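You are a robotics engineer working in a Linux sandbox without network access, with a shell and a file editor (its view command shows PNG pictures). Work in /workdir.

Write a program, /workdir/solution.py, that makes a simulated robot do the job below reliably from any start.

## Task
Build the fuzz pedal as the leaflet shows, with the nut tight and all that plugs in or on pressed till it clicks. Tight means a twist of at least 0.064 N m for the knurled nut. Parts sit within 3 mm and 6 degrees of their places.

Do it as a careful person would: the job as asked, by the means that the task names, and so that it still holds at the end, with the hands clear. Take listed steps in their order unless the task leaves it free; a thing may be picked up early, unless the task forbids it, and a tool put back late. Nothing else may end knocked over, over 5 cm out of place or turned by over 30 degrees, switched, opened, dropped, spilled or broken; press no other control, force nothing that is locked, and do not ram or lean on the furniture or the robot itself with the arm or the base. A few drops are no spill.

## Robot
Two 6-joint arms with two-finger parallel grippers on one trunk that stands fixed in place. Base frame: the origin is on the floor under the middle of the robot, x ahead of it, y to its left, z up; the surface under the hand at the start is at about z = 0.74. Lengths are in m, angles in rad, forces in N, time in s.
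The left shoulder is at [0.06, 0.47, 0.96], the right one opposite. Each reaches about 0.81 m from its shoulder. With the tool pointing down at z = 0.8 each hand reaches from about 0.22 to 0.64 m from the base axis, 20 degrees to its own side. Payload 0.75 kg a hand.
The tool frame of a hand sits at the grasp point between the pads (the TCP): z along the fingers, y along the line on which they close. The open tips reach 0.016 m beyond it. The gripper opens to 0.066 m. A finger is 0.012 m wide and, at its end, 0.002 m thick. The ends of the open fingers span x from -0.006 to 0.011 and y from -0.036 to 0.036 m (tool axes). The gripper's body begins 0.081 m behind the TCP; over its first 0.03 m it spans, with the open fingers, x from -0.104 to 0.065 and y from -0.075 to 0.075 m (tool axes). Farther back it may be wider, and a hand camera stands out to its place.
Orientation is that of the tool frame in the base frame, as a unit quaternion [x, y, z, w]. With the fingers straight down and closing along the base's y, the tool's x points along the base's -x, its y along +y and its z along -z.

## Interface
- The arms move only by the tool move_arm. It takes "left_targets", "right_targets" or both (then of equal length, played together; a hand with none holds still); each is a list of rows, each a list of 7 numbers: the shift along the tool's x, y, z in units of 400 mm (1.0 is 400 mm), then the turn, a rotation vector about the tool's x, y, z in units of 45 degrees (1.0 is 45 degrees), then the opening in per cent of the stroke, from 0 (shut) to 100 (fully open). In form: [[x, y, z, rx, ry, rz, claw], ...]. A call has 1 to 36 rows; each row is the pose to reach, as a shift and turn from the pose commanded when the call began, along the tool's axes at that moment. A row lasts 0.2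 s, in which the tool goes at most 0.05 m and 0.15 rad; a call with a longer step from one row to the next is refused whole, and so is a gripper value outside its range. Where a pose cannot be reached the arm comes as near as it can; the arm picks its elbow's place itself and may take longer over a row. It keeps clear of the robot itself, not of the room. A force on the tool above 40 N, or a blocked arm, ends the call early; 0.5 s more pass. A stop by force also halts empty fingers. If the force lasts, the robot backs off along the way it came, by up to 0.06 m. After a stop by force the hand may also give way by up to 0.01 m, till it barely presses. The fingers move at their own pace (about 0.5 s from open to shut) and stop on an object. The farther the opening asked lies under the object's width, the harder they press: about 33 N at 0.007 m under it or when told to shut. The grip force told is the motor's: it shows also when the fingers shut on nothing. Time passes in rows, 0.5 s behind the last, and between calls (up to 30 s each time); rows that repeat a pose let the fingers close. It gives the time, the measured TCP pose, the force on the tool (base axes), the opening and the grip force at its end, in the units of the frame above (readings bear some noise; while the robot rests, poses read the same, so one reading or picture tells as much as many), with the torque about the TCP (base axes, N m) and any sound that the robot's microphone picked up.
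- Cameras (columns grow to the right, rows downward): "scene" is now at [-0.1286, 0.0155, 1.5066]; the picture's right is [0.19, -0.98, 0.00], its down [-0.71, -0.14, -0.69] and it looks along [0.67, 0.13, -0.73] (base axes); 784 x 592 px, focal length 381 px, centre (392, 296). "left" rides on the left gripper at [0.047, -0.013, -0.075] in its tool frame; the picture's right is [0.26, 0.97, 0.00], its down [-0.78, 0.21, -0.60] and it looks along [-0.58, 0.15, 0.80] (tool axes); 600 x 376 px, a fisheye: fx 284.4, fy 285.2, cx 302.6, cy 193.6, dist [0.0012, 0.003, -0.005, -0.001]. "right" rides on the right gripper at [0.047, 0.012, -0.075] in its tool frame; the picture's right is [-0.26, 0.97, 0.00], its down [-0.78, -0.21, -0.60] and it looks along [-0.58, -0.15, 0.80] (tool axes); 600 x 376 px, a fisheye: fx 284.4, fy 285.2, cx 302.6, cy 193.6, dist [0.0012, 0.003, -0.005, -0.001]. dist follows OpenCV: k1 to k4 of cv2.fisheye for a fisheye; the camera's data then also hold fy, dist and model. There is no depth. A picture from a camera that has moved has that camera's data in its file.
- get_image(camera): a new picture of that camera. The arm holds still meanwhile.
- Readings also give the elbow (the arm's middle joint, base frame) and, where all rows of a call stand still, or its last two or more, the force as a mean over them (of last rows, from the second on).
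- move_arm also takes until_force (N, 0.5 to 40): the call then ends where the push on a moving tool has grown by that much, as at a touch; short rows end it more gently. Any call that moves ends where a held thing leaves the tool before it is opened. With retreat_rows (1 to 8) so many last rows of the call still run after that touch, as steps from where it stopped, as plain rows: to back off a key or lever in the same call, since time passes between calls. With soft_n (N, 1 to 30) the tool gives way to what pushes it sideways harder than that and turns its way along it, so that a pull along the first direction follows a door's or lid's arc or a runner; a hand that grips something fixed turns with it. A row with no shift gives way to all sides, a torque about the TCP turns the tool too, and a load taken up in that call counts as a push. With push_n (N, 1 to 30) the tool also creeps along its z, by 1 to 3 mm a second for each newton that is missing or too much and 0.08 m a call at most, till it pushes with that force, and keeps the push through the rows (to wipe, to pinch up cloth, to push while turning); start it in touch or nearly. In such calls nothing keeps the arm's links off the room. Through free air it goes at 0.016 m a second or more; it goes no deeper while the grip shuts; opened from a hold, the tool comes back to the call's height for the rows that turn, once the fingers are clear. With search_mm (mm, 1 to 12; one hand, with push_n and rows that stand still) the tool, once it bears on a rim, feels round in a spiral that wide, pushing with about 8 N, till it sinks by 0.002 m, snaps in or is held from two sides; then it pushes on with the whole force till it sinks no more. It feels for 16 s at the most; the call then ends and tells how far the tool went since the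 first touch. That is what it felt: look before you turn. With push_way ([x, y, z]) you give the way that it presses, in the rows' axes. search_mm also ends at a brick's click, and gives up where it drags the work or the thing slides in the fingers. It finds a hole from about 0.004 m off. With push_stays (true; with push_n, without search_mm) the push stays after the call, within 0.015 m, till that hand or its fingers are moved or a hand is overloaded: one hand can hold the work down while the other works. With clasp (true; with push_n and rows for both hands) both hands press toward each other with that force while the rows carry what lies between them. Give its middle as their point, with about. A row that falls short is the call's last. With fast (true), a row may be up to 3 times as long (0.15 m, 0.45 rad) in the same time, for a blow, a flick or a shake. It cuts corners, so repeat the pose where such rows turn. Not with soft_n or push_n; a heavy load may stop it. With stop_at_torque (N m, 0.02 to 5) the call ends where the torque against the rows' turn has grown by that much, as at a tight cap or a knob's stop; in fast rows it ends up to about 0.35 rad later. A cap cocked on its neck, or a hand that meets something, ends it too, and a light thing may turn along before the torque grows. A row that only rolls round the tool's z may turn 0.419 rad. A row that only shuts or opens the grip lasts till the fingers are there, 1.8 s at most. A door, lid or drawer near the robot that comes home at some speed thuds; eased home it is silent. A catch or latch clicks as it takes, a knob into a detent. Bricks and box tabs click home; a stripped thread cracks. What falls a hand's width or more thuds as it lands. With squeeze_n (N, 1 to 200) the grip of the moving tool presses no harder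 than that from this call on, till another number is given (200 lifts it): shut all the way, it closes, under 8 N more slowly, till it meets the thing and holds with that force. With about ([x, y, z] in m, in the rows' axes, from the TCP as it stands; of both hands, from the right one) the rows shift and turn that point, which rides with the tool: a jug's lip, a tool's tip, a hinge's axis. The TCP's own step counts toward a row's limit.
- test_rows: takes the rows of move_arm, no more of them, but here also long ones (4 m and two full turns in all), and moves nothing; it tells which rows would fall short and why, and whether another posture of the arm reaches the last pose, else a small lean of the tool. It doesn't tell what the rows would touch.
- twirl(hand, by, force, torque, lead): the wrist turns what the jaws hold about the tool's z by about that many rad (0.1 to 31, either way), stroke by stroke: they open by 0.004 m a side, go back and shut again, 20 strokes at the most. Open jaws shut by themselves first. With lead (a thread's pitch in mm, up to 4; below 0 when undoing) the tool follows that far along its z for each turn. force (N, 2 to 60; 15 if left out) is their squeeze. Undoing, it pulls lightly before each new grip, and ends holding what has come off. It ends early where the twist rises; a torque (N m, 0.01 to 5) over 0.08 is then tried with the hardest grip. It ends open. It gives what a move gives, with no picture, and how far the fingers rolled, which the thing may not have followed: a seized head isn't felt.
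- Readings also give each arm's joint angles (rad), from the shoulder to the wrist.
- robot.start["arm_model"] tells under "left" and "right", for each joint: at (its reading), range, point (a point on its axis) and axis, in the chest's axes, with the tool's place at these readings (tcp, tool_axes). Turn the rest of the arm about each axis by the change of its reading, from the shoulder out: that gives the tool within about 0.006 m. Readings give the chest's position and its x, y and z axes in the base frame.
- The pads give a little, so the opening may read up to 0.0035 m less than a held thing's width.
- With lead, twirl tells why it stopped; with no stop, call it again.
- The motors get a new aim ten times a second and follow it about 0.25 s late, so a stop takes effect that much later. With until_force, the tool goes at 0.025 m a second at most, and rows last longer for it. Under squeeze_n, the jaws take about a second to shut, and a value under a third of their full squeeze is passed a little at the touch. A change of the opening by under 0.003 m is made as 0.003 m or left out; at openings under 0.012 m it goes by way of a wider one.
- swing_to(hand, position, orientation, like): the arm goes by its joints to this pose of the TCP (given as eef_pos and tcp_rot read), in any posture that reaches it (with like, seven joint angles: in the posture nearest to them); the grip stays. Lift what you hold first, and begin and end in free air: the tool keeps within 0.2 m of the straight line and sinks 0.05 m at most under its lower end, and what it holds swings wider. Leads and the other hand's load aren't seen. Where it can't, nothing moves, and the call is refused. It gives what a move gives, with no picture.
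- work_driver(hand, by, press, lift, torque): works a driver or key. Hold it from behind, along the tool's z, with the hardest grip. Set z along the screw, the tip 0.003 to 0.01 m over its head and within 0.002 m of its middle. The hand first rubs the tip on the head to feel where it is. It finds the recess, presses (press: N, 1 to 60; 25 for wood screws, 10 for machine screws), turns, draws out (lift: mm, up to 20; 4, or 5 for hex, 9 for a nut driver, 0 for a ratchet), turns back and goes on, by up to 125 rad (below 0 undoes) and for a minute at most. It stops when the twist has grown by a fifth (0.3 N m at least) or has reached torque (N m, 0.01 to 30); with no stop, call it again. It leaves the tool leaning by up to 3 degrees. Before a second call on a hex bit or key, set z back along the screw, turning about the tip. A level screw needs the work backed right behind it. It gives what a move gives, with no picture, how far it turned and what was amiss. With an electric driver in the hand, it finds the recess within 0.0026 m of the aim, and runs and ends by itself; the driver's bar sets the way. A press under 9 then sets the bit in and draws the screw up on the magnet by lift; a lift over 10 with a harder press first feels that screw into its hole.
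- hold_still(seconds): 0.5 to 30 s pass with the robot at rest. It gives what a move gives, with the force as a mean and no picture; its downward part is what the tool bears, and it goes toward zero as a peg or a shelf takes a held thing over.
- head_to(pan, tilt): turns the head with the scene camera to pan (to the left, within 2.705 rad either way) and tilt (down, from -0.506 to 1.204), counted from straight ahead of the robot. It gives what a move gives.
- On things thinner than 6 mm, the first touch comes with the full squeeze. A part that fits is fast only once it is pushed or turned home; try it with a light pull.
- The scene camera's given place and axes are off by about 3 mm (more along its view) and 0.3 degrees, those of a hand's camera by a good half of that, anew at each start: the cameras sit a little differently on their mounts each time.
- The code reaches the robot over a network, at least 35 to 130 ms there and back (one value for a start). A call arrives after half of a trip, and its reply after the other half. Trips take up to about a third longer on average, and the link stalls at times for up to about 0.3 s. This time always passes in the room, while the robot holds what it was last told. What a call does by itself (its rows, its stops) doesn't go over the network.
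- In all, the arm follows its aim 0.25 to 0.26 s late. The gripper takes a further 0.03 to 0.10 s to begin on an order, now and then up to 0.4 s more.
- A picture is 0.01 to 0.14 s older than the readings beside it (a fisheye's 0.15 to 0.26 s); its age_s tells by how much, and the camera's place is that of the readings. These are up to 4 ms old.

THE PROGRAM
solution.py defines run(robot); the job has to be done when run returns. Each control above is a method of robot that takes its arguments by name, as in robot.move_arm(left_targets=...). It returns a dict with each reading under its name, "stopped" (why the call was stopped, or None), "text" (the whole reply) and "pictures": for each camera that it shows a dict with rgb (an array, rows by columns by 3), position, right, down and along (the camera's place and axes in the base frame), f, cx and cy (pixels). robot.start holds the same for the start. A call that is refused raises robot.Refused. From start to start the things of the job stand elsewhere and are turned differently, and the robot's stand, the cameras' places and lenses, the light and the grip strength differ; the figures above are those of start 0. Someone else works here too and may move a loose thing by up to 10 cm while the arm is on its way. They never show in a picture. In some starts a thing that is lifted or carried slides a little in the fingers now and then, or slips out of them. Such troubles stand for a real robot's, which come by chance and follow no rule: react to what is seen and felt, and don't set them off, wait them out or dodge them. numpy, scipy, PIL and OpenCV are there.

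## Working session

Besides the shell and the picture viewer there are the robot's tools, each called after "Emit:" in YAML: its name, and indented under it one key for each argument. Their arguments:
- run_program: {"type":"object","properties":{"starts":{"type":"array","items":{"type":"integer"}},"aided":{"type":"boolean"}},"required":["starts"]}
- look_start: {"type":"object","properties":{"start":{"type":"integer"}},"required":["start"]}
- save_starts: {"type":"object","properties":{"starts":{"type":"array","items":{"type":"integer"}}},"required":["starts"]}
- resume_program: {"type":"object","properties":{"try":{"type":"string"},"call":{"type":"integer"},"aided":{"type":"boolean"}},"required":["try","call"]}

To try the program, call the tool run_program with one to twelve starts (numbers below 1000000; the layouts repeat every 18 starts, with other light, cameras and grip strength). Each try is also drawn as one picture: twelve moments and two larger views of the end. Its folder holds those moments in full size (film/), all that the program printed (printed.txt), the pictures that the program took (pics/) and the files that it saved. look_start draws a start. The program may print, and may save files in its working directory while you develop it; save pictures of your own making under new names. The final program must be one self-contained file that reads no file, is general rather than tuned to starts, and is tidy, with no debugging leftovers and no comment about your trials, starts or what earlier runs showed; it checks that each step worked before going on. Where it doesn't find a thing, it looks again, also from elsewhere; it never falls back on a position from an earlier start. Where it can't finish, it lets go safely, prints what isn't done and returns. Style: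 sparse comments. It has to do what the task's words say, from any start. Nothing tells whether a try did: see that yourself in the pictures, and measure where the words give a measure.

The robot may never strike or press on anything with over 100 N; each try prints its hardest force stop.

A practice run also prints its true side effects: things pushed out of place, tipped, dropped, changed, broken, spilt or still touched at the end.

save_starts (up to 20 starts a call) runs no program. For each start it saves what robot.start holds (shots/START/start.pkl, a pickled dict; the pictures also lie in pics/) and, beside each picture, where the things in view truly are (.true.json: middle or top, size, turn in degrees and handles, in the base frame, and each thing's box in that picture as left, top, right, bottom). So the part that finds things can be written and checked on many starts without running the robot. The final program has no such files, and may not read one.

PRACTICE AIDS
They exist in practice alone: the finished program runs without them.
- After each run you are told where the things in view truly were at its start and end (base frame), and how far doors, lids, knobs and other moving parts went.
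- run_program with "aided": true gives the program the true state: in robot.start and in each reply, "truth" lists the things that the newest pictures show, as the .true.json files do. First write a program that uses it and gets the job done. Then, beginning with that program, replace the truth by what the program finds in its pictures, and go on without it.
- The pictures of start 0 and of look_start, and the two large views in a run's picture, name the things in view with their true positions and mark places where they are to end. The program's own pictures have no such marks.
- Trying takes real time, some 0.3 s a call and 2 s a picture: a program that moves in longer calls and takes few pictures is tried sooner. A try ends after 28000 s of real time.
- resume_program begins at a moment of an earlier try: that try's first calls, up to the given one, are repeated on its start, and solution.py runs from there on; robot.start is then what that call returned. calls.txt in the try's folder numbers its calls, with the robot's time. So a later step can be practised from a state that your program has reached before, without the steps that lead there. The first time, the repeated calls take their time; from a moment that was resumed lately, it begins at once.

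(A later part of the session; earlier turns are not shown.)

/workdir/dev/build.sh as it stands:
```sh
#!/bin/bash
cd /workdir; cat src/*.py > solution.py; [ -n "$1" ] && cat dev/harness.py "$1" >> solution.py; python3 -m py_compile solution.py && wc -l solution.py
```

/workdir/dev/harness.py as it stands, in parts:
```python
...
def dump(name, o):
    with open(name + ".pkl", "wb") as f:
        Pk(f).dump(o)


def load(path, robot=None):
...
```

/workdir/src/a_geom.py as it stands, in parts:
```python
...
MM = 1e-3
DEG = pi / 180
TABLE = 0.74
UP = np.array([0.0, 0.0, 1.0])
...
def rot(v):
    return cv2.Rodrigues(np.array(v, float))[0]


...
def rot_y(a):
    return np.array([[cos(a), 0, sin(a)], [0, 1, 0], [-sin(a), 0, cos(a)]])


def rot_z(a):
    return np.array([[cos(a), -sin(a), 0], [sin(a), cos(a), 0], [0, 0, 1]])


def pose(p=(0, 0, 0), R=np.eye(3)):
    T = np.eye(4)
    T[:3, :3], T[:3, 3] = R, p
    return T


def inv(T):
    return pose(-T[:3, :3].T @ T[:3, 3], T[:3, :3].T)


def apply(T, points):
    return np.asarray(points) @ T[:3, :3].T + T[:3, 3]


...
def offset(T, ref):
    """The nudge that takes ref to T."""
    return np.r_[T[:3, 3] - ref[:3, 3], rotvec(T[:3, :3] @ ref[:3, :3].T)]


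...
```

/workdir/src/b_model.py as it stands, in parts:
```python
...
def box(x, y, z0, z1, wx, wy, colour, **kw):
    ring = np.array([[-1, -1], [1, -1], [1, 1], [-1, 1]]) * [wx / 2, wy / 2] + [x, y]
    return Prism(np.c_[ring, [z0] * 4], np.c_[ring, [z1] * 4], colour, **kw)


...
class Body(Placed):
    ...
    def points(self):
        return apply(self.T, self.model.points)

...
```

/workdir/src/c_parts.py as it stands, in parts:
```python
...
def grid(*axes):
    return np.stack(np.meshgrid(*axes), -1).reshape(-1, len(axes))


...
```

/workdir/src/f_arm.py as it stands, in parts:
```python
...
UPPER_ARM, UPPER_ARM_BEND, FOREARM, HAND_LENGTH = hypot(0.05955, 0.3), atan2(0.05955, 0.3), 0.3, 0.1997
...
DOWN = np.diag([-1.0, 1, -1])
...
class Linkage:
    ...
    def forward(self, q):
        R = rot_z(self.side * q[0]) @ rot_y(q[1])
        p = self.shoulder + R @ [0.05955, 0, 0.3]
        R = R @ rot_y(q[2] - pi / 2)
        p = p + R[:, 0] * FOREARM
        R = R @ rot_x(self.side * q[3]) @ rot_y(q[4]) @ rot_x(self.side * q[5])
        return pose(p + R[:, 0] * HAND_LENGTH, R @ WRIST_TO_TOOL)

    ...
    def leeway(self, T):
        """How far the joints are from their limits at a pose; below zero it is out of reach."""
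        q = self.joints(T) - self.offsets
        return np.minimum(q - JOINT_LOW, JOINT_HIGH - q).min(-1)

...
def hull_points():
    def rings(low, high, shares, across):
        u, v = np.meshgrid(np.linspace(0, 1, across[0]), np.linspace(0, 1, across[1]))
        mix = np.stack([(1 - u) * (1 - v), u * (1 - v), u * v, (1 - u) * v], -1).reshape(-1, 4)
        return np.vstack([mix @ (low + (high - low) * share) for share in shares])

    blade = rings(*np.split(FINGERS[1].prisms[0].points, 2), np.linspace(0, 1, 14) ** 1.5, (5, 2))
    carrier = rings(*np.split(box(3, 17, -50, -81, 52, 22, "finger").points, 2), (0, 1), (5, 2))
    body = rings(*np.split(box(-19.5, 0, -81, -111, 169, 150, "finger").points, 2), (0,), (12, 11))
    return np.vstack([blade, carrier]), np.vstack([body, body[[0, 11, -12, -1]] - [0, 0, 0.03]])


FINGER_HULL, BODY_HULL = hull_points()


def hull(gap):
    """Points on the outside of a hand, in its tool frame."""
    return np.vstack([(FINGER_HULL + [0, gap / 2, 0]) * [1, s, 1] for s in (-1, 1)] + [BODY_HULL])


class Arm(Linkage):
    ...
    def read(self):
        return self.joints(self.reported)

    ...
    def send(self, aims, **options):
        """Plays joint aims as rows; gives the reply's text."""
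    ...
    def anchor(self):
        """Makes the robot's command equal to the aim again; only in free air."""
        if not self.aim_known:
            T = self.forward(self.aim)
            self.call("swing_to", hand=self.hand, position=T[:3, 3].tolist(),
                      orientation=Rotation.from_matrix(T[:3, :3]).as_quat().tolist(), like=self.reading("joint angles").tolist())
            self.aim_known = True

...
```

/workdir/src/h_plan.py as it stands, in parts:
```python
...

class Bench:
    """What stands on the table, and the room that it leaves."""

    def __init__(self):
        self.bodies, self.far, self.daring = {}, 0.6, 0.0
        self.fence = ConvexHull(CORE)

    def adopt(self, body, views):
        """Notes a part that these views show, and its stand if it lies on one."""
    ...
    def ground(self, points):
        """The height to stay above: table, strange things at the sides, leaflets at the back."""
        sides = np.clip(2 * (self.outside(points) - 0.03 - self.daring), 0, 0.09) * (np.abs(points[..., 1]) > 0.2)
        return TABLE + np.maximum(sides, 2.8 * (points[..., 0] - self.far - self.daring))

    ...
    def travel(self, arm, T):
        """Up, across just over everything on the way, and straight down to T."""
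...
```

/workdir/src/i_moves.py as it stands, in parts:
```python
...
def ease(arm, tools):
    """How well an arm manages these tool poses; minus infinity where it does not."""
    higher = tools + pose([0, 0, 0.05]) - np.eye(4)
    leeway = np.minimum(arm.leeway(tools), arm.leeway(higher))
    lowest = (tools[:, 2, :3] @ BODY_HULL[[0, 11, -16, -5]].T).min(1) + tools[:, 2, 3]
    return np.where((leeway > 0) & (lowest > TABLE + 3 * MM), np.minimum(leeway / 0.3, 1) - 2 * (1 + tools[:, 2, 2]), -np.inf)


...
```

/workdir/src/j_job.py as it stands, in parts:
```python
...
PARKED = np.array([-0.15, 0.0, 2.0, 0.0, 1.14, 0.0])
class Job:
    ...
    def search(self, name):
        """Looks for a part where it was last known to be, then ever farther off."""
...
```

Emit:
resume_program:
  try: "024_start14"
  call: 72

```text
start 14: the program ran to its end; ended at 555 s after 265 calls; force stops 0; side effects: none; picture: runs/026_start14/film.png
truly, at the start (base frame, m): pedal base middle [0.448, -0.029, 0.75], turned -95.0 degrees; pedal cover middle [0.45, -0.141, 0.755], turned -92.0 degrees; switch washer middle [0.509, -0.262, 0.754], turned -95.0 degrees; circuit board middle [0.476, 0.102, 0.756], turned -90.0 degrees; pedal battery middle [0.286, 0.044, 0.748], turned -92.0 degrees; transistor middle [0.531, 0.194, 0.745], turned 131.0 degrees; transistor middle [0.61, 0.267, 0.745], turned 57.0 degrees; white jack socket middle [0.515, 0.037, 0.747], turned -37.0 degrees; black jack socket middle [0.577, -0.106, 0.747], turned -117.0 degrees; red potentiometer middle [0.33, 0.216, 0.748], turned -110.0 degrees; yellow potentiometer middle [0.349, 0.061, 0.748], turned 174.0 degrees; blue potentiometer middle [0.38, 0.16, 0.748], turned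 -167.0 degrees; foot switch middle [0.337, -0.152, 0.748], turned -78.0 degrees; knurled nut middle [0.341, -0.257, 0.744], turned 126.0 degrees; red knob middle [0.453, -0.27, 0.748], turned -64.0 degrees; yellow knob middle [0.356, -0.205, 0.748], turned -82.0 degrees
truly, at the end (base frame, m): pedal base middle [0.359, -0.041, 0.75], turned 90.0 degrees; pedal cover middle [0.45, -0.141, 0.755], turned -92.0 degrees; switch washer middle [0.509, -0.262, 0.754], turned -95.0 degrees; circuit board middle [0.343, -0.041, 0.757], turned 91.0 degrees; pedal battery middle [0.413, -0.04, 0.758], turned 90.0 degrees; transistor middle [0.321, -0.094, 0.745], turned 121.0 degrees; white jack socket middle [0.515, 0.037, 0.747], turned -37.0 degrees; black jack socket middle [0.577, -0.106, 0.747], turned -117.0 degrees; red potentiometer middle [0.33, 0.216, 0.748], turned -110.0 degrees; yellow potentiometer middle [0.349, 0.061, 0.748], turned 174.0 degrees; blue potentiometer middle [0.38, 0.16, 0.748], turned -167.0 degrees; foot switch middle [0.337, -0.152, 0.748], turned -78.0 degrees; knurled nut middle [0.341, -0.257, 0.744], turned 126.0 degrees; red knob middle [0.453, -0.27, 0.748], turned -64.0 degrees; yellow knob middle [0.356, -0.205, 0.748], turned -82.0 degrees; blue knob middle [0.594, 0.069, 0.748], turned 138.0 degrees
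n: row 26 (row 26: the arm would meet the robot's body; short by 0.014 m and 0.0 rad) | the right wrist leant on something, up to 12 N
fitting the transistor 1: a pose was out of reach
   [281 move_arm] the right wrist leant on something, up to 9 N
  note 42 inspect 1 transistor 1 score 0.65 d [ 0.36 -0.14 -0.11] [ 0.17  0.21 -0.53]
put [-1.33 -0.88  0.98] [-1.6 -3.8  2. ]
let go 0.0199 0.0
  note 43 locate transistor 1 score 0.70 d [ 0.3   0.7  -0.02] [-0.22 -0.41  2.02]
take transistor 1 miss [ 0.13  0.17 -0.85]
gap 0.009 0.01 32.6 miss [-0.18 -1.01 -0.79]
  note 44 inspect 1 transistor 1 score 0.61 d [-0.67  0.04 -0.6 ] [-0.31  4.65  0.97]
   [296 move_arm] right hand out of reach, approached as far as the arm can: row 26 (row 26: the arm would meet the robot's body; short by 0.015 m and 0.0 rad) | the right wrist leant on something, up to 14 N
fitting the transistor 1: a pose was out of reach
   [297 move_arm] the right wrist leant on something, up to 8 N
  note 45 inspect 1 transistor 1 score 0.65 d [ 0.32 -0.24  0.02] [-0.23  0.08 -0.65]
put [-1.18 -0.22  0.27] [-0.4 -1.   2.5]
let go 0.0196 0.1
  note 46 locate transistor 1 score 0.72 d [ 0.41  0.38 -0.03] [-0.33 -0.4   2.02]
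take transistor 1 miss [-0.25  0.45 -0.87]
gap 0.009 0.01 32.8 miss [-0.24 -0.92 -0.58]
  note 47 inspect 1 transistor 1 score 0.56 d [-1.65  0.48  1.37] [-0.43  4.62  0.14]
   [312 move_arm] right hand out of reach, approached as far as the arm can: row 26 (row 26: the arm would meet the robot's body; short by 0.018 m and 0.0 rad) | the right wrist leant on something, up to 7 N
fitting the transistor 1: a pose was out of reach
   [313 move_arm] the right wrist leant on something, up to 7 N
  note 48 inspect 1 transistor 1 score 0.65 d [ 1.1  -0.54 -1.7 ] [-0.3  -0.28  1.14]
put [-1.04  0.86  0.72] [-3.  -5.8  4.6]
let go 0.0199 0.1
  note 49 locate transistor 1 score 0.73 d [ 0.31  0.23 -0.02] [-0.21 -0.25  1.74]
take transistor 1 miss [-0.53 -0.36 -0.94]
gap 0.009 0.01 32.8 miss [-0.86 -1.19 -0.76]
  note 50 inspect 1 transistor 1 score 0.58 d [-0.84  0.07  0.3 ] [-0.22  3.59  1.15]
   [328 move_arm] right hand out of reach, approached as far as the arm can: row 25 (row 25: the arm would meet the robot's body; short by 0.004 m and 0.0 rad)
fitting the transistor 1: a pose was out of reach
  note 51 inspect 1 transistor 1 score 0.65 d [ 0.72 -0.16 -0.85] [-0.18  0.15  0.2 ]
put [-0.71 -0.62  0.39] [-2.9 -6.3  2.6]
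let go 0.0199 0.6
STUCK fitting the transistor 1 keeps failing
```

```bash
cd /workdir && cut -c1-200 runs/026*/printed.txt | head -100
```

```text
===== battery
  note 0 locate battery score 0.59 d [-0.92  0.76  0.26] [ 0.25 -0.31  0.25]
take battery miss [1.36 0.68 0.88]
gap 0.0249 0.026000000000000002 32.7 miss [1.78 0.7  1.07]
  note 1 inspect 21 battery score 0.42 d [-0.71 -0.27 -0.5 ] [-0.07 -0.37 -0.11]
  note 2 sight battery score 0.56 d [ 0.12  0.13 -0.31] [ 0.22 -0.01  0.39]
     pedal 0.76 [-0.55  0.2  -0.03  0.08  0.47 -0.4 ] load on pedal [-0.44 -0.57 19.36 -0.35  0.2  -0.19]
  note 3 sight battery score 0.53 d [ 0.07 -0.02  0.11] [ 0.03  0.3  -0.17]
     pedal 0.76 [-0.04 -0.49  0.5  -0.02 -0.03  0.35] load on pedal [-1.03  2.28  9.28  0.63 -0.05 -0.27]
ENTER [2.08 0.93 8.32] [0.07 1.6  9.72] [0.97 0.55 2.23] [-5.5 -6.4  7.4]
PRESS 8 [ 0.73  0.7  -0.48] [-0.2  1.2 11.1]
PRESS 14 [ 0.69  0.82 -1.29] [-1.2 -1.2 18.9]
PRESS 20 [ 0.74  0.83 -1.38] [ 0.7  0.7 25. ]
PRESS 26 [ 0.74  0.93 -1.58] [ 0.1 -0.1 30.9]
  note 4 sight battery score 0.58 d [-0.03 -0.02 -0.04] [0.42 0.17 0.17]
     pedal 0.75 [ 0.55  0.87 -0.99 -0.01 -0.01  0.22] load on pedal [-0.14 -0.21 -0.56  0.1  -0.56 -0.18]
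  note 5 sight battery score 0.57 d [ 0.17  0.02 -0.11] [-0.52  0.3  -0.15]
     pedal 0.78 [-0.23 -0.86  0.45 -0.02 -0.09 -0.09] load on pedal [ 1.55 -2.53 13.92 -0.68 -1.03 -0.31]
ENTER [ 0.85 -1.37  5.  ] [-0.17 -0.51  6.42] [0.94 1.2  2.57] [-0.2 -0.8  5.4]
PRESS 8 [-0.2   0.54  0.08] [ 1.4  1.2 10.2]
PRESS 14 [-0.31  0.62 -0.34] [ 0.5 -0.5 16.6]
   [105 move_arm] heard: snap
PRESS 20 [ 0.    1.05 -0.84] [ 3.1  0.9 22.6]
   [106 move_arm] heard: pop
  note 6 sight battery score 0.53 d [ 0.26  0.13 -0.21] [-0.22  1.17 -0.16]
     pedal 0.75 [ 0.19  0.69  0.12  0.08 -0.01 -0.04] load on pedal [ 0.09 -0.21  0.94 -0.56 -1.48 -0.32]
let go 0.0358 0.0
== checkpoint 109 battery t=196.9 real=18
===== board
  note 7 locate board score 0.63 d [-0.68 -0.22  0.43] [-0.03  0.26 -0.11]
take board miss [0.5  0.81 0.31]
gap 0.051 0.052000000000000005 33.0 miss [0.79 0.57 0.6 ]
  note 8 inspect 1 board score 0.63 d [0.18 0.04 0.07] [0.79 0.18 0.17]
  note 9 sight board score 0.65 d [-0.    0.    0.01] [ 0.01 -0.02  0.01]
     pedal 0.49 [-0.47  0.84 -0.12 -0.03 -0.34 -0.04] load on pedal [-1.18  1.17 19.9   0.6   0.02  0.05]
  note 10 sight board score 0.65 d [-0.01  0.   -0.04] [ 0.02  0.02 -0.02]
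     pedal 0.38 [ 0.76  1.35 -1.96  0.12 -0.29 -1.8 ] load on pedal [-0.7   0.72 13.26  0.2  -0.19  1.78]
ENTER [ 1.1  -0.9  10.09] [0.38 1.49 9.26] [ 2.84 -4.17  6.55] [-5.   8.5  7.9]
PRESS 8 [ 3.56 -5.37  6.61] [ 1.2 -1.3 12.9]
  note 11 sight board score 0.59 d [-0.29 -0.02 -0.49] [ 0.67 -6.68 -0.04]
     pedal 0.44 [-0.06 -1.08  0.39 -0.04 -0.01  0.5 ] load on pedal [-3.96 -3.43  6.68  6.09  0.32 -0.49]
  note 12 sight board score 0.61 d [-0.01  0.01  0.03] [-0.16 -0.03 -0.01]
     pedal 0.68 [-0.6  -0.47  0.76 -0.03  0.46  0.91] load on pedal [-0.79  0.19 15.19  6.1  -0.31 -1.53]
ENTER [-0.61 -5.19 12.18] [-0.14 -0.17  7.29] [ 0.57 -0.57  2.51] [0.1 0.2 6. ]
PRESS 8 [ 0.52 -0.58  2.07] [ 1.6 -1.7 13.9]
   [139 move_arm] heard: snap
PRESS 14 [ 0.48 -0.27  1.14] [ 2.2 -2.4 16.8]
  note 13 sight board score 0.59 d [ 0.1  -0.01 -0.25] [0.39 0.31 0.18]
     pedal 0.69 [ 0.54 -0.32  0.53  0.5   0.11  0.3 ] load on pedal [0.34 0.01 0.82 0.09 0.85 0.26]
let go 0.0619 0.0
== checkpoint 143 board t=241.8 real=37
===== transistor 1
  note 14 locate transistor 1 score 0.67 d [ 0.35 -0.96 -0.09] [-0.02  0.   -0.  ]
take transistor 1 miss [ 0.28 -1.31  2.11]
gap 0.0087 0.01 32.7 miss [-0.71 -0.32  2.21]
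  note 15 inspect 1 transistor 1 score 0.69 d [-1.19  0.19  1.74] [-0.27  6.08 -0.89]
  note 16 inspect 1 transistor 1 score 0.58 d [0.06 0.01 0.12] [-0.24  0.7   0.12]
put [-2.3  -0.05 -1.38] [-2.7  2.6  6.1]
let go 0.0199 0.4
  note 17 locate transistor 1 score 0.65 d [ 1.85  0.39 -0.05] [-0.13 -0.12 -1.67]
take transistor 1 miss [-0.54 -0.74  0.28]
gap 0.009 0.01 33.2 miss [-1.51 -1.06  0.34]
  note 18 inspect 1 transistor 1 score 0.53 d [ 0.33  0.02 -0.99] [ 0.19 -2.88 -0.09]
  note 19 inspect 1 transistor 1 score 0.48 d [ 0.66 -0.13 -0.26] [1.07 5.24 0.84]
   [166 move_arm] right hand out of reach, approached as far as the arm can: row 3 (row 3: the arm would meet the robot's body; short by 0.006 m and 0.035 rad)
fitting the transistor 1: a pose was out of reach
  note 20 inspect 1 transistor 1 score 0.64 d [-0.47 -0.12  1.03] [ 0.4   4.82 -0.3 ]
put [-0.35 -1.36 -0.59] [ 2.2  5.6 -2.3]
let go 0.0199 0.2
  note 21 locate transistor 1 score 0.67 d [ 0.07  0.84 -0.06] [-0.03 -0.23  0.44]
take transistor 1 miss [-1.24  0.06 -0.15]
gap 0.009 0.01 32.5 miss [-1.09 -1.04 -0.18]
  note 22 inspect 1 transistor 1 score 0.55 d [-0.24 -0.06 -1.31] [-0.74  0.46  0.39]
   [182 move_arm] the right wrist leant on something, up to 13 N
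  note 23 inspect 1 transistor 1 score 0.59 d [-0.63 -0.24  2.18] [-0.3  -0.36 -0.54]
   [184 move_arm] right hand out of reach, approached as far as the arm can: row 2 (row 2: the arm would meet the robot's body; short by 0.007 m and 0.0 rad) | the right wrist leant on something, up t
fitting the transistor 1: a pose was out of reach
   [185 move_arm] the right wrist leant on something, up to 4 N
  note 24 inspect 1 transistor 1 score 0.55 d [ 0.74  0.28 -2.51] [ 0.35 -3.45 -0.08]
put [ 0.09  1.79 -1.7 ] [-3.8 -6.7  9.3]
let go 0.0199 0.1
  note 25 locate transistor 1 score 0.69 d [ 0.83 -0.38 -0.06] [-0.09 -0.19  0.98]
take transistor 1 miss [-0.11  0.85  0.  ]
gap 0.009 0.01 32.9 miss [0.12 0.63 0.18]
  note 26 inspect 1 transistor 1 score 0.64 d [-0.31 -0.11  0.05] [0.15 5.26 0.52]
   [200 move_arm] right hand out of reach, approached as far as the arm can: row 26 (row 26: the arm would meet the robot's body; short by 0.015 m and 0.0 rad) | the right wrist leant on something, up
fitting the transistor 1: a pose was out of reach
   [201 move_arm] the right wrist leant on something, up to 8 N
  note 27 inspect 1 transistor 1 score 0.66 d [-0.02 -0.11  0.64] [0.19 0.46 0.45]
put [0.62 0.   1.06] [-1.7 -5.   1.8]
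let go 0.0199 0.1
  note 28 locate transistor 1 score 0.69 d [ 0.64  0.9  -0.06] [ 0.01 -0.29  1.78]
take transistor 1 miss [-0.16  0.38 -0.18]
gap 0.009 0.01 32.8 miss [ 0.17 -0.79  0.01]
  note 29 inspect 1 transistor 1 score 0.61 d [-1.6  -0.06  0.68] [-0.13  5.63  1.31]
   [216 move_arm] right hand out of reach, approached as far as the arm can: row 26 (row 26: the arm would meet the robot's body; short by 0.017 m and 0.0 rad) | the right wrist leant on something, up
fitting the transistor 1: a pose was out of reach
   [217 move_arm] the right wrist leant on something, up to 7 N
  note 30 inspect 1 transistor 1 score 0.64 d [ 0.52 -0.19 -0.59] [ 0.23  0.07 -0.28]
put [1.19 0.   1.36] [-3.6 -3.9  1. ]
```

```bash
cd /workdir && cat > /tmp/a.py <<'EOF'
exec(open('/workdir/dev/L2.py').read()); exec(open('/workdir/dev/harness.py').read())
for k in (18,19,20,22,23,24):
    tag,view,bodies,scene,score=load(f'/workdir/runs/026_start14/note{k}.pkl')
    tool=view.T@inv(view.arm.mount)
    print(k,tag,view.arm.hand,view.read,tool[:3,3],'z',tool[:3,2],'x',tool[:3,0],'wrist',tool[:3,3]-tool[:3,2]*HAND_LENGTH)
EOF
python3 /tmp/a.py; ls runs/026*/film; grep -n "^1[5-8][0-9] " runs/026*/calls.txt | tr '\n' ' '; cat dev/film.py
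```

```text
18 inspect 1 right [ 1.1   0.88  1.21 -0.25  1.44 -0.52] [ 0.31 -0.09  0.78] z [ 0.08 -0.47 -0.88] x [ 0.13 -0.87  0.48] wrist [0.3  0.   0.95]
19 inspect 1 right [ 1.31  0.72  1.75 -0.96  1.02  2.37] [ 0.3  -0.1   0.77] z [ 0.69 -0.23 -0.69] x [-0.65  0.24 -0.72] wrist [ 0.17 -0.05  0.91]
20 inspect 1 right [ 1.08  0.88  1.24 -0.21  1.39 -0.54] [ 0.31 -0.09  0.77] z [ 0.05 -0.44 -0.9 ] x [ 0.15 -0.88  0.44] wrist [ 0.3  -0.01  0.95]
22 inspect 1 right [ 1.1   0.89  1.2  -0.26  1.44 -0.52] [ 0.31 -0.09  0.78] z [ 0.09 -0.47 -0.88] x [ 0.14 -0.87  0.48] wrist [0.3  0.   0.95]
23 inspect 1 right [ 1.31  0.61  2.06 -1.51  0.76  2.53] [ 0.3  -0.1   0.77] z [ 0.76  0.11 -0.64] x [-0.64 -0.1  -0.77] wrist [ 0.15 -0.13  0.9 ]
24 inspect 1 right [ 1.11  0.89  1.24 -0.26  1.4  -0.5 ] [ 0.31 -0.09  0.77] z [ 0.1  -0.47 -0.88] x [ 0.15 -0.87  0.48] wrist [0.29 0.   0.94]
00_148s.png
01_168s.png
02_187s.png
03_218s.png
04_250s.png
05_283s.png
06_337s.png
07_375s.png
08_420s.png
09_470s.png
10_522s.png
11_555s.png
150:150 254.4 s get_image 151:151 258.3 s move_arm 152:152 258.3 s get_image 153:153 259.8 s move_arm 154:154 260.9 s move_arm 155:155 262.1 s move_arm 156:156 267.8 s move_arm 157:157 272.6 s move_arm 158:158 272.6 s get_image 159:159 273.8 s move_arm 160:160 275.0 s move_arm 161:161 276.1 s move_arm 162:162 277.3 s move_arm 163:163 277.4 s get_image 164:164 283.2 s move_arm 165:165 283.3 s get_image 166:166 284.5 s move_arm 167:167 285.7 s move_arm 168:168 286.6 s move_arm 169:169 287.4 s swing_to 170:170 293.2 s move_arm 171:171 293.2 s get_image 172:172 294.7 s move_arm 173:173 295.8 s move_arm 174:174 297.0 s move_arm 175:175 299.0 s move_arm 176:176 299.0 s get_image 177:177 300.2 s move_arm 178:178 301.4 s move_arm 179:179 302.6 s move_arm 180:180 303.7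 s move_arm 181:181 303.8 s get_image 182:182 309.4 s move_arm 183:183 309.4 s get_image 184:184 310.4 s move_arm 185:185 311.6 s move_arm 186:186 312.6 s move_arm 187:187 313.3 s swing_to 188:188 318.7 s move_arm 189:189 318.8 s get_image import cv2,glob,numpy as np,sys
fs=sorted(glob.glob(f'/workdir/runs/{sys.argv[1]}*/film/*'))
fs=[fs[int(i)] for i in sys.argv[2:]] if sys.argv[2:] else fs
ims=[]
for f in fs:
    im=cv2.imread(f)[140:320,190:430]
    im=cv2.resize(im,(400,300),interpolation=cv2.INTER_CUBIC); cv2.putText(im,f.split('/')[-1],(2,14),0,.45,(0,255,255)); ims.append(im)
while len(ims)%4: ims.append(ims[0]*0)
cv2.imwrite('/workdir/pics/m.png',np.vstack([np.hstack(ims[i:i+4]) for i in range(0,len(ims),4)]))
```

View /workdir/runs/026_start14/film.png

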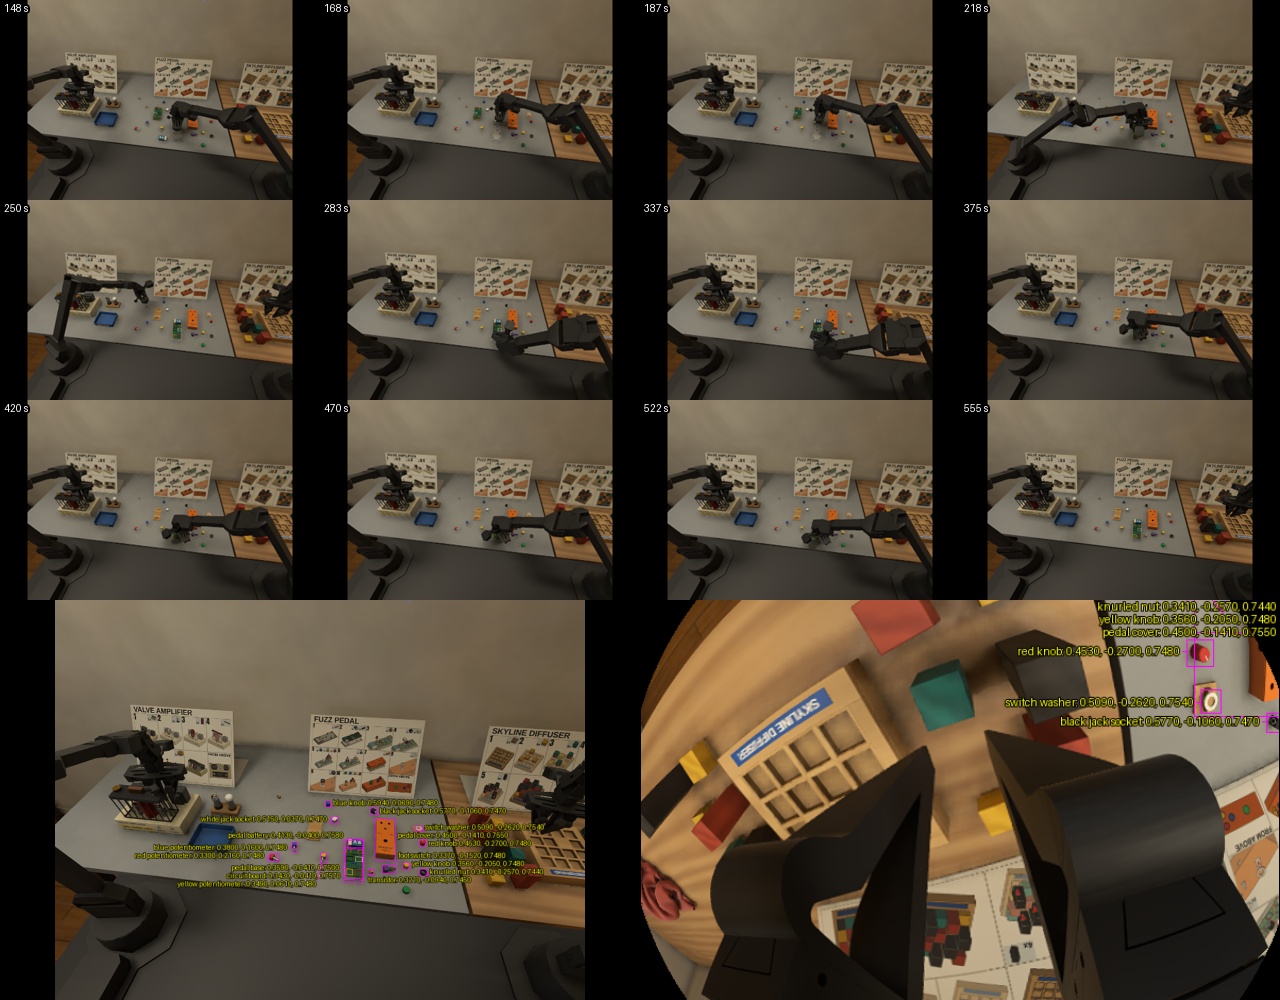

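```bash
cd /workdir && cat > dev/x9.py <<'EOF'
def run(robot):
    job=Job(robot); a=job.arms[1]
    job.bench.travel(job.arms[0], job.arms[0].forward(PARKED)); job.bench.travel(a, pose([.3,-.2,.92],DOWN))
    def ok(T):
        st=offset(inv(a.forward(a.aim))@T,np.eye(4))/np.repeat([.4,pi/4],3)
        r=robot.test_rows(right_targets=[[*st.tolist(),50]]); return r['text']
    print(ok(pose([.3,-.2,.8],DOWN))); print(ok(pose([.1,-.2,.7],DOWN)))
    def low(x,y,R):
        for z in (.70,):
            t=ok(pose([x,y,z],R))
            import re
            m=re.search(r'\(([^)]*)\)',t)
            return t[:230]
    for x in (.05,.1,.15,.18,.2,.22,.24,.26,.28): print(x,low(x,-.15,DOWN))
EOF
dev/build.sh dev/x9.py
```

```text
1929 solution.py
```

Emit:
run_program:
  starts: [14]

```text
start 14: the program ran to its end; ended at 10 s after 17 calls; force stops 0; side effects: none; picture: runs/027_start14/film.png
truly, at the start (base frame, m): pedal base middle [0.448, -0.029, 0.75], turned -95.0 degrees; pedal cover middle [0.45, -0.141, 0.755], turned -92.0 degrees; switch washer middle [0.509, -0.262, 0.754], turned -95.0 degrees; circuit board middle [0.476, 0.102, 0.756], turned -90.0 degrees; pedal battery middle [0.286, 0.044, 0.748], turned -92.0 degrees; transistor middle [0.531, 0.194, 0.745], turned 131.0 degrees; transistor middle [0.61, 0.267, 0.745], turned 57.0 degrees; white jack socket middle [0.515, 0.037, 0.747], turned -37.0 degrees; black jack socket middle [0.577, -0.106, 0.747], turned -117.0 degrees; red potentiometer middle [0.33, 0.216, 0.748], turned -110.0 degrees; yellow potentiometer middle [0.349, 0.061, 0.748], turned 174.0 degrees; blue potentiometer middle [0.38, 0.16, 0.748], turned -167.0 degrees; foot switch middle [0.337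, -0.152, 0.748], turned -78.0 degrees; knurled nut middle [0.341, -0.257, 0.744], turned 126.0 degrees; red knob middle [0.453, -0.27, 0.748], turned -64.0 degrees; yellow knob middle [0.356, -0.205, 0.748], turned -82.0 degrees
truly, at the end (base frame, m): pedal base middle [0.448, -0.029, 0.75], turned -95.0 degrees; pedal cover middle [0.45, -0.141, 0.755], turned -92.0 degrees; switch washer middle [0.509, -0.262, 0.754], turned -95.0 degrees; circuit board middle [0.476, 0.102, 0.756], turned -90.0 degrees; pedal battery middle [0.286, 0.044, 0.748], turned -92.0 degrees; transistor middle [0.531, 0.194, 0.745], turned 131.0 degrees; transistor middle [0.61, 0.267, 0.745], turned 57.0 degrees; white jack socket middle [0.515, 0.037, 0.747], turned -37.0 degrees; black jack socket middle [0.577, -0.106, 0.747], turned -117.0 degrees; red potentiometer middle [0.33, 0.216, 0.748], turned -110.0 degrees; yellow potentiometer middle [0.349, 0.061, 0.748], turned 174.0 degrees; blue potentiometer middle [0.38, 0.16, 0.748], turned -167.0 degrees; foot switch middle [0.337, -0.152, 0.748], turned -78.0 degrees; knurled nut middle [0.341, -0.257, 0.744], turned 126.0 degrees; red knob middle [0.453, -0.27, 0.748], turned -64.0 degrees; yellow knob middle [0.356, -0.205, 0.748], turned -82.0 degrees
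every row is in reach
right hand would fall short: row 1 (row 1: the arm would meet the robot's body; short by 0.143 m and 0.0 rad; no clear posture reaches the last pose from here)
0.05 right hand would fall short: row 1 (row 1: the arm would meet the robot's body; short by 0.191 m and 0.0 rad; no clear posture reaches the last pose from here)
0.1 right hand would fall short: row 1 (row 1: the arm would meet the robot's body; short by 0.145 m and 0.0 rad; no clear posture reaches the last pose from here)
0.15 right hand would fall short: row 1 (row 1: the arm would meet the robot's body; short by 0.101 m and 0.0 rad; no clear posture reaches the last pose from here)
0.18 right hand would fall short: row 1 (row 1: the arm would meet the robot's body; short by 0.078 m and 0.0 rad; no clear posture reaches the last pose from here)
0.2 right hand would fall short: row 1 (row 1: the arm would meet the robot's body; short by 0.075 m and 0.0 rad; no clear posture reaches the last pose from here; it does with the tool turned by [0.0, 0.524, 0.0] rad about the base a
0.22 right hand would fall short: row 1 (row 1: the arm would meet the robot's body; short by 0.061 m and 0.0 rad; no clear posture reaches the last pose from here; it does with the tool turned by [0.0, 0.262, 0.0] rad about the base a
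0.24 right hand would fall short: row 1 (row 1: the arm would meet the robot's body; short by 0.009 m and 0.0 rad; no clear posture reaches the last pose from here; it does with the tool turned by [-0.192, 0.192, 0.0] rad about the bas
0.26 every row is in reach
0.28 every row is in reach
```

View /workdir/runs/026_start14/film/06_337s.png

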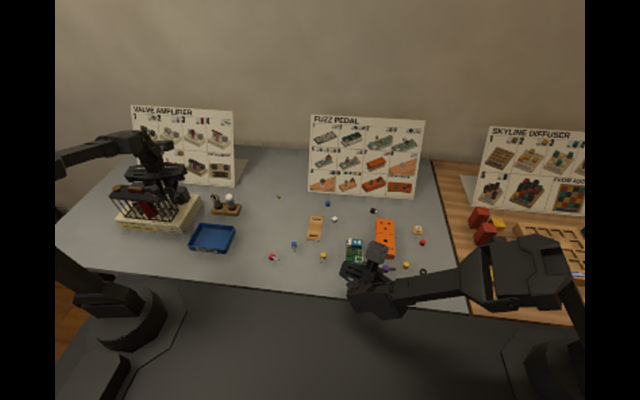

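```bash
cd /workdir && cat > dev/x9.py <<'EOF'
def run(robot):
    import re
    job=Job(robot); a=job.arms[1]
    job.bench.travel(job.arms[0], job.arms[0].forward(PARKED)); job.bench.travel(a, pose([.3,-.2,.92],DOWN))
    def ok(Ts):
        rows=[[*(offset(inv(a.forward(a.aim))@T,np.eye(4))/np.repeat([.4,pi/4],3)).tolist(),50] for T in Ts]
        return robot.test_rows(right_targets=rows)['text']
    def low(x,y,R):
        if 'every' not in ok([pose([x,y,.9],R)]): return None
        lo,hi=.68,.9
        for i in range(8):
            z=(lo+hi)/2; t=ok([pose([x,y,.9],R),pose([x,y,z],R)])
            if 'every' in t: hi=z
            else: lo=z; why=t
        return round(hi,4) if lo>.68 and 'body' in why else (round(hi,4),'other')
    print('down',[(x,low(x,-.1,DOWN)) for x in (.05,.1,.15,.2,.21,.22,.23,.24,.25)])
    for tilt in (30,45,60):
        out=[]
        for az in range(0,360,30):
            # tool direction az (tool frame) is tipped downwards
            d=rot_z(az*DEG)[:,0]; Rl=rot(np.cross(d,UP)*tilt*DEG)
            res=None
            for yaw in range(0,360,45):
                R=rot_z(yaw*DEG)@DOWN@Rl
                if R[0,2]<0.1 or a.leeway(pose([.14,-.08,.8],R))<.05 or a.leeway(pose([.14,-.08,.9],R))<.05: continue
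                res=low(.14,-.08,R)
                if res: break
            pred=-(hull(.033)@R[2]).min()
            out.append((az,res,round(pred,4)))
        print(tilt,out)
EOF
dev/build.sh dev/x9.py
```

```text
1945 solution.py
```

Emit:
run_program:
  starts: [14]

```text
start 14: the program ran to its end; ended at 24 s after 325 calls; force stops 0; side effects: none; picture: runs/028_start14/film.png
truly, at the start (base frame, m): pedal base middle [0.448, -0.029, 0.75], turned -95.0 degrees; pedal cover middle [0.45, -0.141, 0.755], turned -92.0 degrees; switch washer middle [0.509, -0.262, 0.754], turned -95.0 degrees; circuit board middle [0.476, 0.102, 0.756], turned -90.0 degrees; pedal battery middle [0.286, 0.044, 0.748], turned -92.0 degrees; transistor middle [0.531, 0.194, 0.745], turned 131.0 degrees; transistor middle [0.61, 0.267, 0.745], turned 57.0 degrees; white jack socket middle [0.515, 0.037, 0.747], turned -37.0 degrees; black jack socket middle [0.577, -0.106, 0.747], turned -117.0 degrees; red potentiometer middle [0.33, 0.216, 0.748], turned -110.0 degrees; yellow potentiometer middle [0.349, 0.061, 0.748], turned 174.0 degrees; blue potentiometer middle [0.38, 0.16, 0.748], turned -167.0 degrees; foot switch middle [0.337, -0.152, 0.748], turned -78.0 degrees; knurled nut middle [0.341, -0.257, 0.744], turned 126.0 degrees; red knob middle [0.453, -0.27, 0.748], turned -64.0 degrees; yellow knob middle [0.356, -0.205, 0.748], turned -82.0 degrees
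truly, at the end (base frame, m): pedal base middle [0.448, -0.029, 0.75], turned -95.0 degrees; pedal cover middle [0.45, -0.141, 0.755], turned -92.0 degrees; switch washer middle [0.509, -0.262, 0.754], turned -95.0 degrees; circuit board middle [0.476, 0.102, 0.756], turned -90.0 degrees; pedal battery middle [0.286, 0.044, 0.748], turned -92.0 degrees; transistor middle [0.531, 0.194, 0.745], turned 131.0 degrees; transistor middle [0.61, 0.267, 0.745], turned 57.0 degrees; white jack socket middle [0.515, 0.037, 0.747], turned -37.0 degrees; black jack socket middle [0.577, -0.106, 0.747], turned -117.0 degrees; red potentiometer middle [0.33, 0.216, 0.748], turned -110.0 degrees; yellow potentiometer middle [0.349, 0.061, 0.748], turned 174.0 degrees; blue potentiometer middle [0.38, 0.16, 0.748], turned -167.0 degrees; foot switch middle [0.337, -0.152, 0.748], turned -78.0 degrees; knurled nut middle [0.341, -0.257, 0.744], turned 126.0 degrees; red knob middle [0.453, -0.27, 0.748], turned -64.0 degrees; yellow knob middle [0.356, -0.205, 0.748], turned -82.0 degrees
down [(0.05, 0.8527), (0.1, 0.8527), (0.15, 0.8536), (0.2, 0.7926), (0.21, 0.7651), (0.22, 0.7651), (0.23, 0.7651), (0.24, 0.7539), (0.25, (0.6809, 'other'))]
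30 [(0, 0.8545, np.float64(0.0185)), (30, 0.8639, np.float64(0.0224)), (60, 0.8673, np.float64(0.0242)), (90, 0.8665, np.float64(0.0234)), (120, 0.8648, np.float64(0.0226)), (150, 0.8588, np.float64(0.0196)), (180, 0.8493, np.float64(0.0152)), (210, 0.8579, np.float64(0.0196)), (240, None, np.float64(0.0226)), (270, None, np.float64(0.0234)), (300, None, np.float64(0.0242)), (330, 0.8639, np.float64(0.0224))]
45 [(0, 0.8536, np.float64(0.0175)), (30, 0.8648, np.float64(0.0231)), (60, 0.8725, np.float64(0.0256)), (90, 0.8716, np.float64(0.0244)), (120, 0.8699, np.float64(0.0254)), (150, 0.8596, np.float64(0.0329)), (180, 0.8476, np.float64(0.0163)), (210, 0.8596, np.float64(0.0329)), (240, None, np.float64(0.0254)), (270, None, np.float64(0.0244)), (300, None, np.float64(0.0256)), (330, None, np.float64(0.0231))]
60 [(0, 0.8519, np.float64(0.0158)), (30, 0.8648, np.float64(0.0407)), (60, 0.8742, np.float64(0.0439)), (90, 0.8742, np.float64(0.0245)), (120, 0.8699, np.float64(0.0608)), (150, 0.8708, np.float64(0.07)), (180, 0.8768, np.float64(0.0496)), (210, None, np.float64(0.07)), (240, None, np.float64(0.0608)), (270, None, np.float64(0.0245)), (300, None, np.float64(0.0439)), (330, None, np.float64(0.0407))]
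```

```bash
cd /workdir && cat > dev/x9.py <<'EOF'
def run(robot):
    job=Job(robot); a=job.arms[1]; rng=np.random.default_rng(0); out=[]
    job.bench.travel(job.arms[0], job.arms[0].forward(PARKED)); job.bench.travel(a, pose([.38,-.2,.85],DOWN))
    def ok(Ts):
        rows=[[*(offset(inv(a.forward(a.aim))@T,np.eye(4))/np.repeat([.4,pi/4],3)).tolist(),50] for T in Ts]
        return robot.test_rows(right_targets=rows)['text']
    while len(out)<110:
        tilt=rng.choice([0,15,30,40,50,55]); y=rng.uniform(-.3,0); z=rng.uniform(.755,.79)
        R=rot_z(rng.uniform(-1.6,1.6))@rot_y(-tilt*DEG)@rot_z(rng.uniform(0,2*pi))@DOWN
        if min(a.leeway(pose([x,y,z],R)) for x in (.38,.3,.22))<.03: continue
        if 'every' not in ok([pose([.38,y,z+.05],R),pose([.38,y,z],R)]): continue
        lo,hi,why=.15,.38,''
        for i in range(7):
            x=(lo+hi)/2; t=ok([pose([.38,y,z+.05],R),pose([.38,y,z],R),pose([x,y,z],R)])
            if 'every' in t: hi=x
            else: lo=x; why=t
        if 'body' in why: out.append(pose([hi,y,z],R))
    pickle.dump(out,open('deck.pkl','wb'))
EOF
dev/build.sh dev/x9.py
```

```text
1933 solution.py
```

Emit:
run_program:
  starts: [14]

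```text
start 14: the program ran to its end; ended at 50 s after 924 calls; force stops 0; side effects: none; picture: runs/029_start14/film.png
truly, at the start (base frame, m): pedal base middle [0.448, -0.029, 0.75], turned -95.0 degrees; pedal cover middle [0.45, -0.141, 0.755], turned -92.0 degrees; switch washer middle [0.509, -0.262, 0.754], turned -95.0 degrees; circuit board middle [0.476, 0.102, 0.756], turned -90.0 degrees; pedal battery middle [0.286, 0.044, 0.748], turned -92.0 degrees; transistor middle [0.531, 0.194, 0.745], turned 131.0 degrees; transistor middle [0.61, 0.267, 0.745], turned 57.0 degrees; white jack socket middle [0.515, 0.037, 0.747], turned -37.0 degrees; black jack socket middle [0.577, -0.106, 0.747], turned -117.0 degrees; red potentiometer middle [0.33, 0.216, 0.748], turned -110.0 degrees; yellow potentiometer middle [0.349, 0.061, 0.748], turned 174.0 degrees; blue potentiometer middle [0.38, 0.16, 0.748], turned -167.0 degrees; foot switch middle [0.337, -0.152, 0.748], turned -78.0 degrees; knurled nut middle [0.341, -0.257, 0.744], turned 126.0 degrees; red knob middle [0.453, -0.27, 0.748], turned -64.0 degrees; yellow knob middle [0.356, -0.205, 0.748], turned -82.0 degrees
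truly, at the end (base frame, m): pedal base middle [0.448, -0.029, 0.75], turned -95.0 degrees; pedal cover middle [0.45, -0.141, 0.755], turned -92.0 degrees; switch washer middle [0.509, -0.262, 0.754], turned -95.0 degrees; circuit board middle [0.476, 0.102, 0.756], turned -90.0 degrees; pedal battery middle [0.286, 0.044, 0.748], turned -92.0 degrees; transistor middle [0.531, 0.194, 0.745], turned 131.0 degrees; transistor middle [0.61, 0.267, 0.745], turned 57.0 degrees; white jack socket middle [0.515, 0.037, 0.747], turned -37.0 degrees; black jack socket middle [0.577, -0.106, 0.747], turned -117.0 degrees; red potentiometer middle [0.33, 0.216, 0.748], turned -110.0 degrees; yellow potentiometer middle [0.349, 0.061, 0.748], turned 174.0 degrees; blue potentiometer middle [0.38, 0.16, 0.748], turned -167.0 degrees; foot switch middle [0.337, -0.152, 0.748], turned -78.0 degrees; knurled nut middle [0.341, -0.257, 0.744], turned 126.0 degrees; red knob middle [0.453, -0.27, 0.748], turned -64.0 degrees; yellow knob middle [0.356, -0.205, 0.748], turned -82.0 degrees
```

```bash
cd /workdir && cat > /tmp/a.py <<'EOF'
exec(open('/workdir/dev/L2.py').read())
Ts=pickle.load(open('/workdir/runs/029_start14/deck.pkl','rb')); print(len(Ts))
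def gap(P,T,ex=.165,ez=.836):
    W=apply(T,P); d=np.c_[W[:,0]-ex,W[:,2]-ez]; return np.where((d>0).all(1),np.linalg.norm(d,axis=1),d.max(1))
H=hull(.033)
g=np.array([gap(H,T).min() for T in Ts]); print(np.sort(g)*1e3)
for z in (-.05,-.07,-.085,-.1,-.12,-.14,-.16,-.18,-.2):
    r=[]
    for az in range(0,360,30):
        P=np.outer(np.arange(0,.2,.002),rot_z(az*DEG)[:,0])+[0,0,z]
        free=np.min([gap(P,T) for T in Ts],0)>0
        r.append(int(2*np.argmin(free)))
    print(z,r)
EOF
python3 /tmp/a.py
```

```text
110
[-32.95 -31.76 -29.81 -28.4  -27.87 -26.65 -26.29 -25.36 -24.12 -23.74 -22.92 -22.86 -22.27 -22.21 -22.   -19.16 -17.88 -17.81 -17.29 -16.61 -16.25 -15.76 -15.65 -15.09 -14.74 -14.55 -14.25 -14.06
 -11.91 -11.9  -10.17  -9.9   -8.84  -8.26  -7.83  -6.56  -6.16  -5.4   -4.94  -4.7   -4.69  -4.48  -4.23  -3.29  -2.87  -2.69  -2.54  -2.39  -1.9   -1.65  -1.46  -0.91   0.16   0.88   0.99   1.62
   2.6    3.13   4.52   5.03   5.37   5.37   6.23   6.4    6.53   6.63   7.7    7.72   8.82   9.13   9.16   9.4    9.49   9.6    9.92  10.02  10.08  12.13  12.46  13.05  13.21  13.54  14.5   15.37
  15.92  16.63  16.64  16.94  16.96  17.35  17.42  17.77  17.78  19.67  19.68  20.08  20.26  20.27  20.91  21.14  21.59  21.74  21.92  22.36  24.29  24.38  24.77  24.78  25.36  37.17]
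-0.05 [36, 38, 74, 76, 74, 42, 36, 56, 88, 72, 74, 44]
-0.07 [66, 66, 76, 86, 70, 42, 46, 56, 88, 90, 80, 42]
-0.085 [72, 76, 74, 90, 70, 80, 86, 100, 134, 94, 84, 64]
-0.1 [62, 64, 72, 90, 84, 96, 120, 100, 146, 96, 74, 62]
-0.12 [42, 44, 52, 78, 88, 96, 126, 144, 190, 104, 56, 44]
-0.14 [52, 50, 46, 56, 68, 84, 106, 132, 0, 110, 84, 54]
-0.16 [48, 52, 52, 50, 48, 60, 82, 102, 0, 140, 112, 62]
-0.18 [54, 58, 50, 52, 54, 56, 70, 110, 0, 178, 140, 86]
-0.2 [70, 62, 48, 46, 58, 72, 84, 124, 0, 0, 166, 110]
```

```bash
cd /workdir && python3 - <<'EOF'
s=open('src/f_arm.py').read()
a=s.index("    carrier = rings("); b=s.index("def hull(gap):")
s=s[:a]+'''    carrier = rings(*np.split(box(3, 17, -50, -81, 52, 22, "finger").points, 2), (0, 1), (5, 2))
    face = grid(np.linspace(-104, 65, 12), np.linspace(-75, 75, 11), [-81]) * MM
    face = face[np.abs(face[:, 1]) < np.interp(face[:, 0], [-0.104, -0.042, 0.037, 0.065], [0.036, 0.076, 0.076, 0.046])]
    rim = face[ConvexHull(face[:, :2]).vertices]
    wrist = [rot_z(a * DEG) @ [0.055, 0, z] for a in range(0, 360, 45) for z in (-0.14, -0.17, -0.2)]
    return np.vstack([blade, carrier]), face, np.vstack([rim, rim - [0, 0, 0.03], wrist, [[-0.11, 0, -0.13]]])


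FINGER_HULL, PALM_HULL, WRIST_HULL = hull_points()


'''+s[b:]
s=s.replace("for s in (-1, 1)] + [BODY_HULL])","for s in (-1, 1)] + [PALM_HULL, WRIST_HULL])")
open('src/f_arm.py','w').write(s)
s=open('src/i_moves.py').read()
s=s.replace('''    lowest = (tools[:, 2, :3] @ BODY_HULL[[0, 11, -16, -5]].T).min(1) + tools[:, 2, 3]
    return np.where((leeway > 0) & (lowest > TABLE + 3 * MM), np.minimum''','''    wrists = (tools[:, :3, :3] @ WRIST_HULL.T + tools[:, :3, 3:]).transpose(0, 2, 1)
    clear = (wrists[..., 2] > floor(wrists) + 3 * MM).all(1)
    return np.where((leeway > 0) & clear, np.minimum''')
open('src/i_moves.py','w').write(s)
s=open('src/h_plan.py').read()
s=s.replace('''class Bench:''','''def floor(points):
    """The height of the table, or of the robot's own deck."""
    return np.where(points[..., 0] < 0.182, 0.845, TABLE)


class Bench:''',1)
s=s.replace("return TABLE + np.maximum(sides,","return floor(points) + np.maximum(sides,")
open('src/h_plan.py','w').write(s)
EOF
cat >> /tmp/a.py <<'EOF'
g=np.array([gap(H,T,.182,.848).min() for T in Ts]); print(len(H),len(WRIST_HULL),np.sort(g)*1e3)
EOF
python3 /tmp/a.py | tail -4
cat > dev/x9.py <<'EOF'
def run(robot):
    job=Job(robot); rng=np.random.default_rng(0); out=[]
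    job.bench.travel(job.arms[0], job.arms[0].forward(PARKED)); a=job.arms[1]
    job.bench.travel(a, pose([.4,-.1,.84],rot_z(.5)@DOWN)); a.anchor()
    home=a.aim.copy(); band=np.array([5.3, 15, 7.5, 3, 2, 4.5])*1e-3
    for size in (.004,.008,.016,.032):
        for rows in (1,2,4):
            for rep in range(2):
                for sgn in (1,-1):
                    a.send([home-sgn*(band+.04)]*2)
                    a.send([home-sgn*.04*0+sgn*band]*2)
                    for k in range(3):
                        r0=a.read; st=a.aim.copy(); d=sgn*size*rng.uniform(.8,1.2,6)
                        a.send([st+d*(i+1)/rows for i in range(rows)]+[st+d])
                        out.append((size,rows,sgn,d,a.read-r0,a.aim-a.read))
    pickle.dump(out,open('fr.pkl','wb'))
EOF
dev/build.sh dev/x9.py
```

```text
475 45 [-35.93 -35.43 -35.26 -34.81 -34.11 -30.97 -26.34 -26.29 -25.84 -24.38 -23.9  -23.81 -23.44 -22.92 -22.8  -22.13 -21.82 -21.69 -20.73 -20.5  -19.72 -19.69 -19.54 -19.35 -19.   -18.45 -18.33 -18.12
 -17.74 -16.62 -16.48 -16.42 -16.04 -16.03 -15.96 -15.66 -14.37 -14.3  -14.17 -14.11 -13.74 -13.6  -12.99 -12.39 -11.37 -11.12 -11.12 -11.01 -10.9  -10.72 -10.54 -10.5  -10.41 -10.25 -10.25  -9.44
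  -9.4   -9.17  -8.18  -7.96  -7.6   -7.4   -6.97  -6.72  -6.63  -6.54  -6.39  -6.26  -6.23  -5.6   -5.23  -5.17  -4.95  -4.83  -4.78  -4.61  -3.46  -2.55  -2.53  -2.51  -2.5   -2.18  -1.91  -1.24
  -0.06   0.42   0.46   0.77   1.21   2.32   2.74   3.08   3.26   3.27   3.37   3.91   4.54   4.63   4.64   4.73   4.73   4.96   5.35   5.36   5.78   7.29   7.32   7.38   7.77   8.36]
1940 solution.py
```

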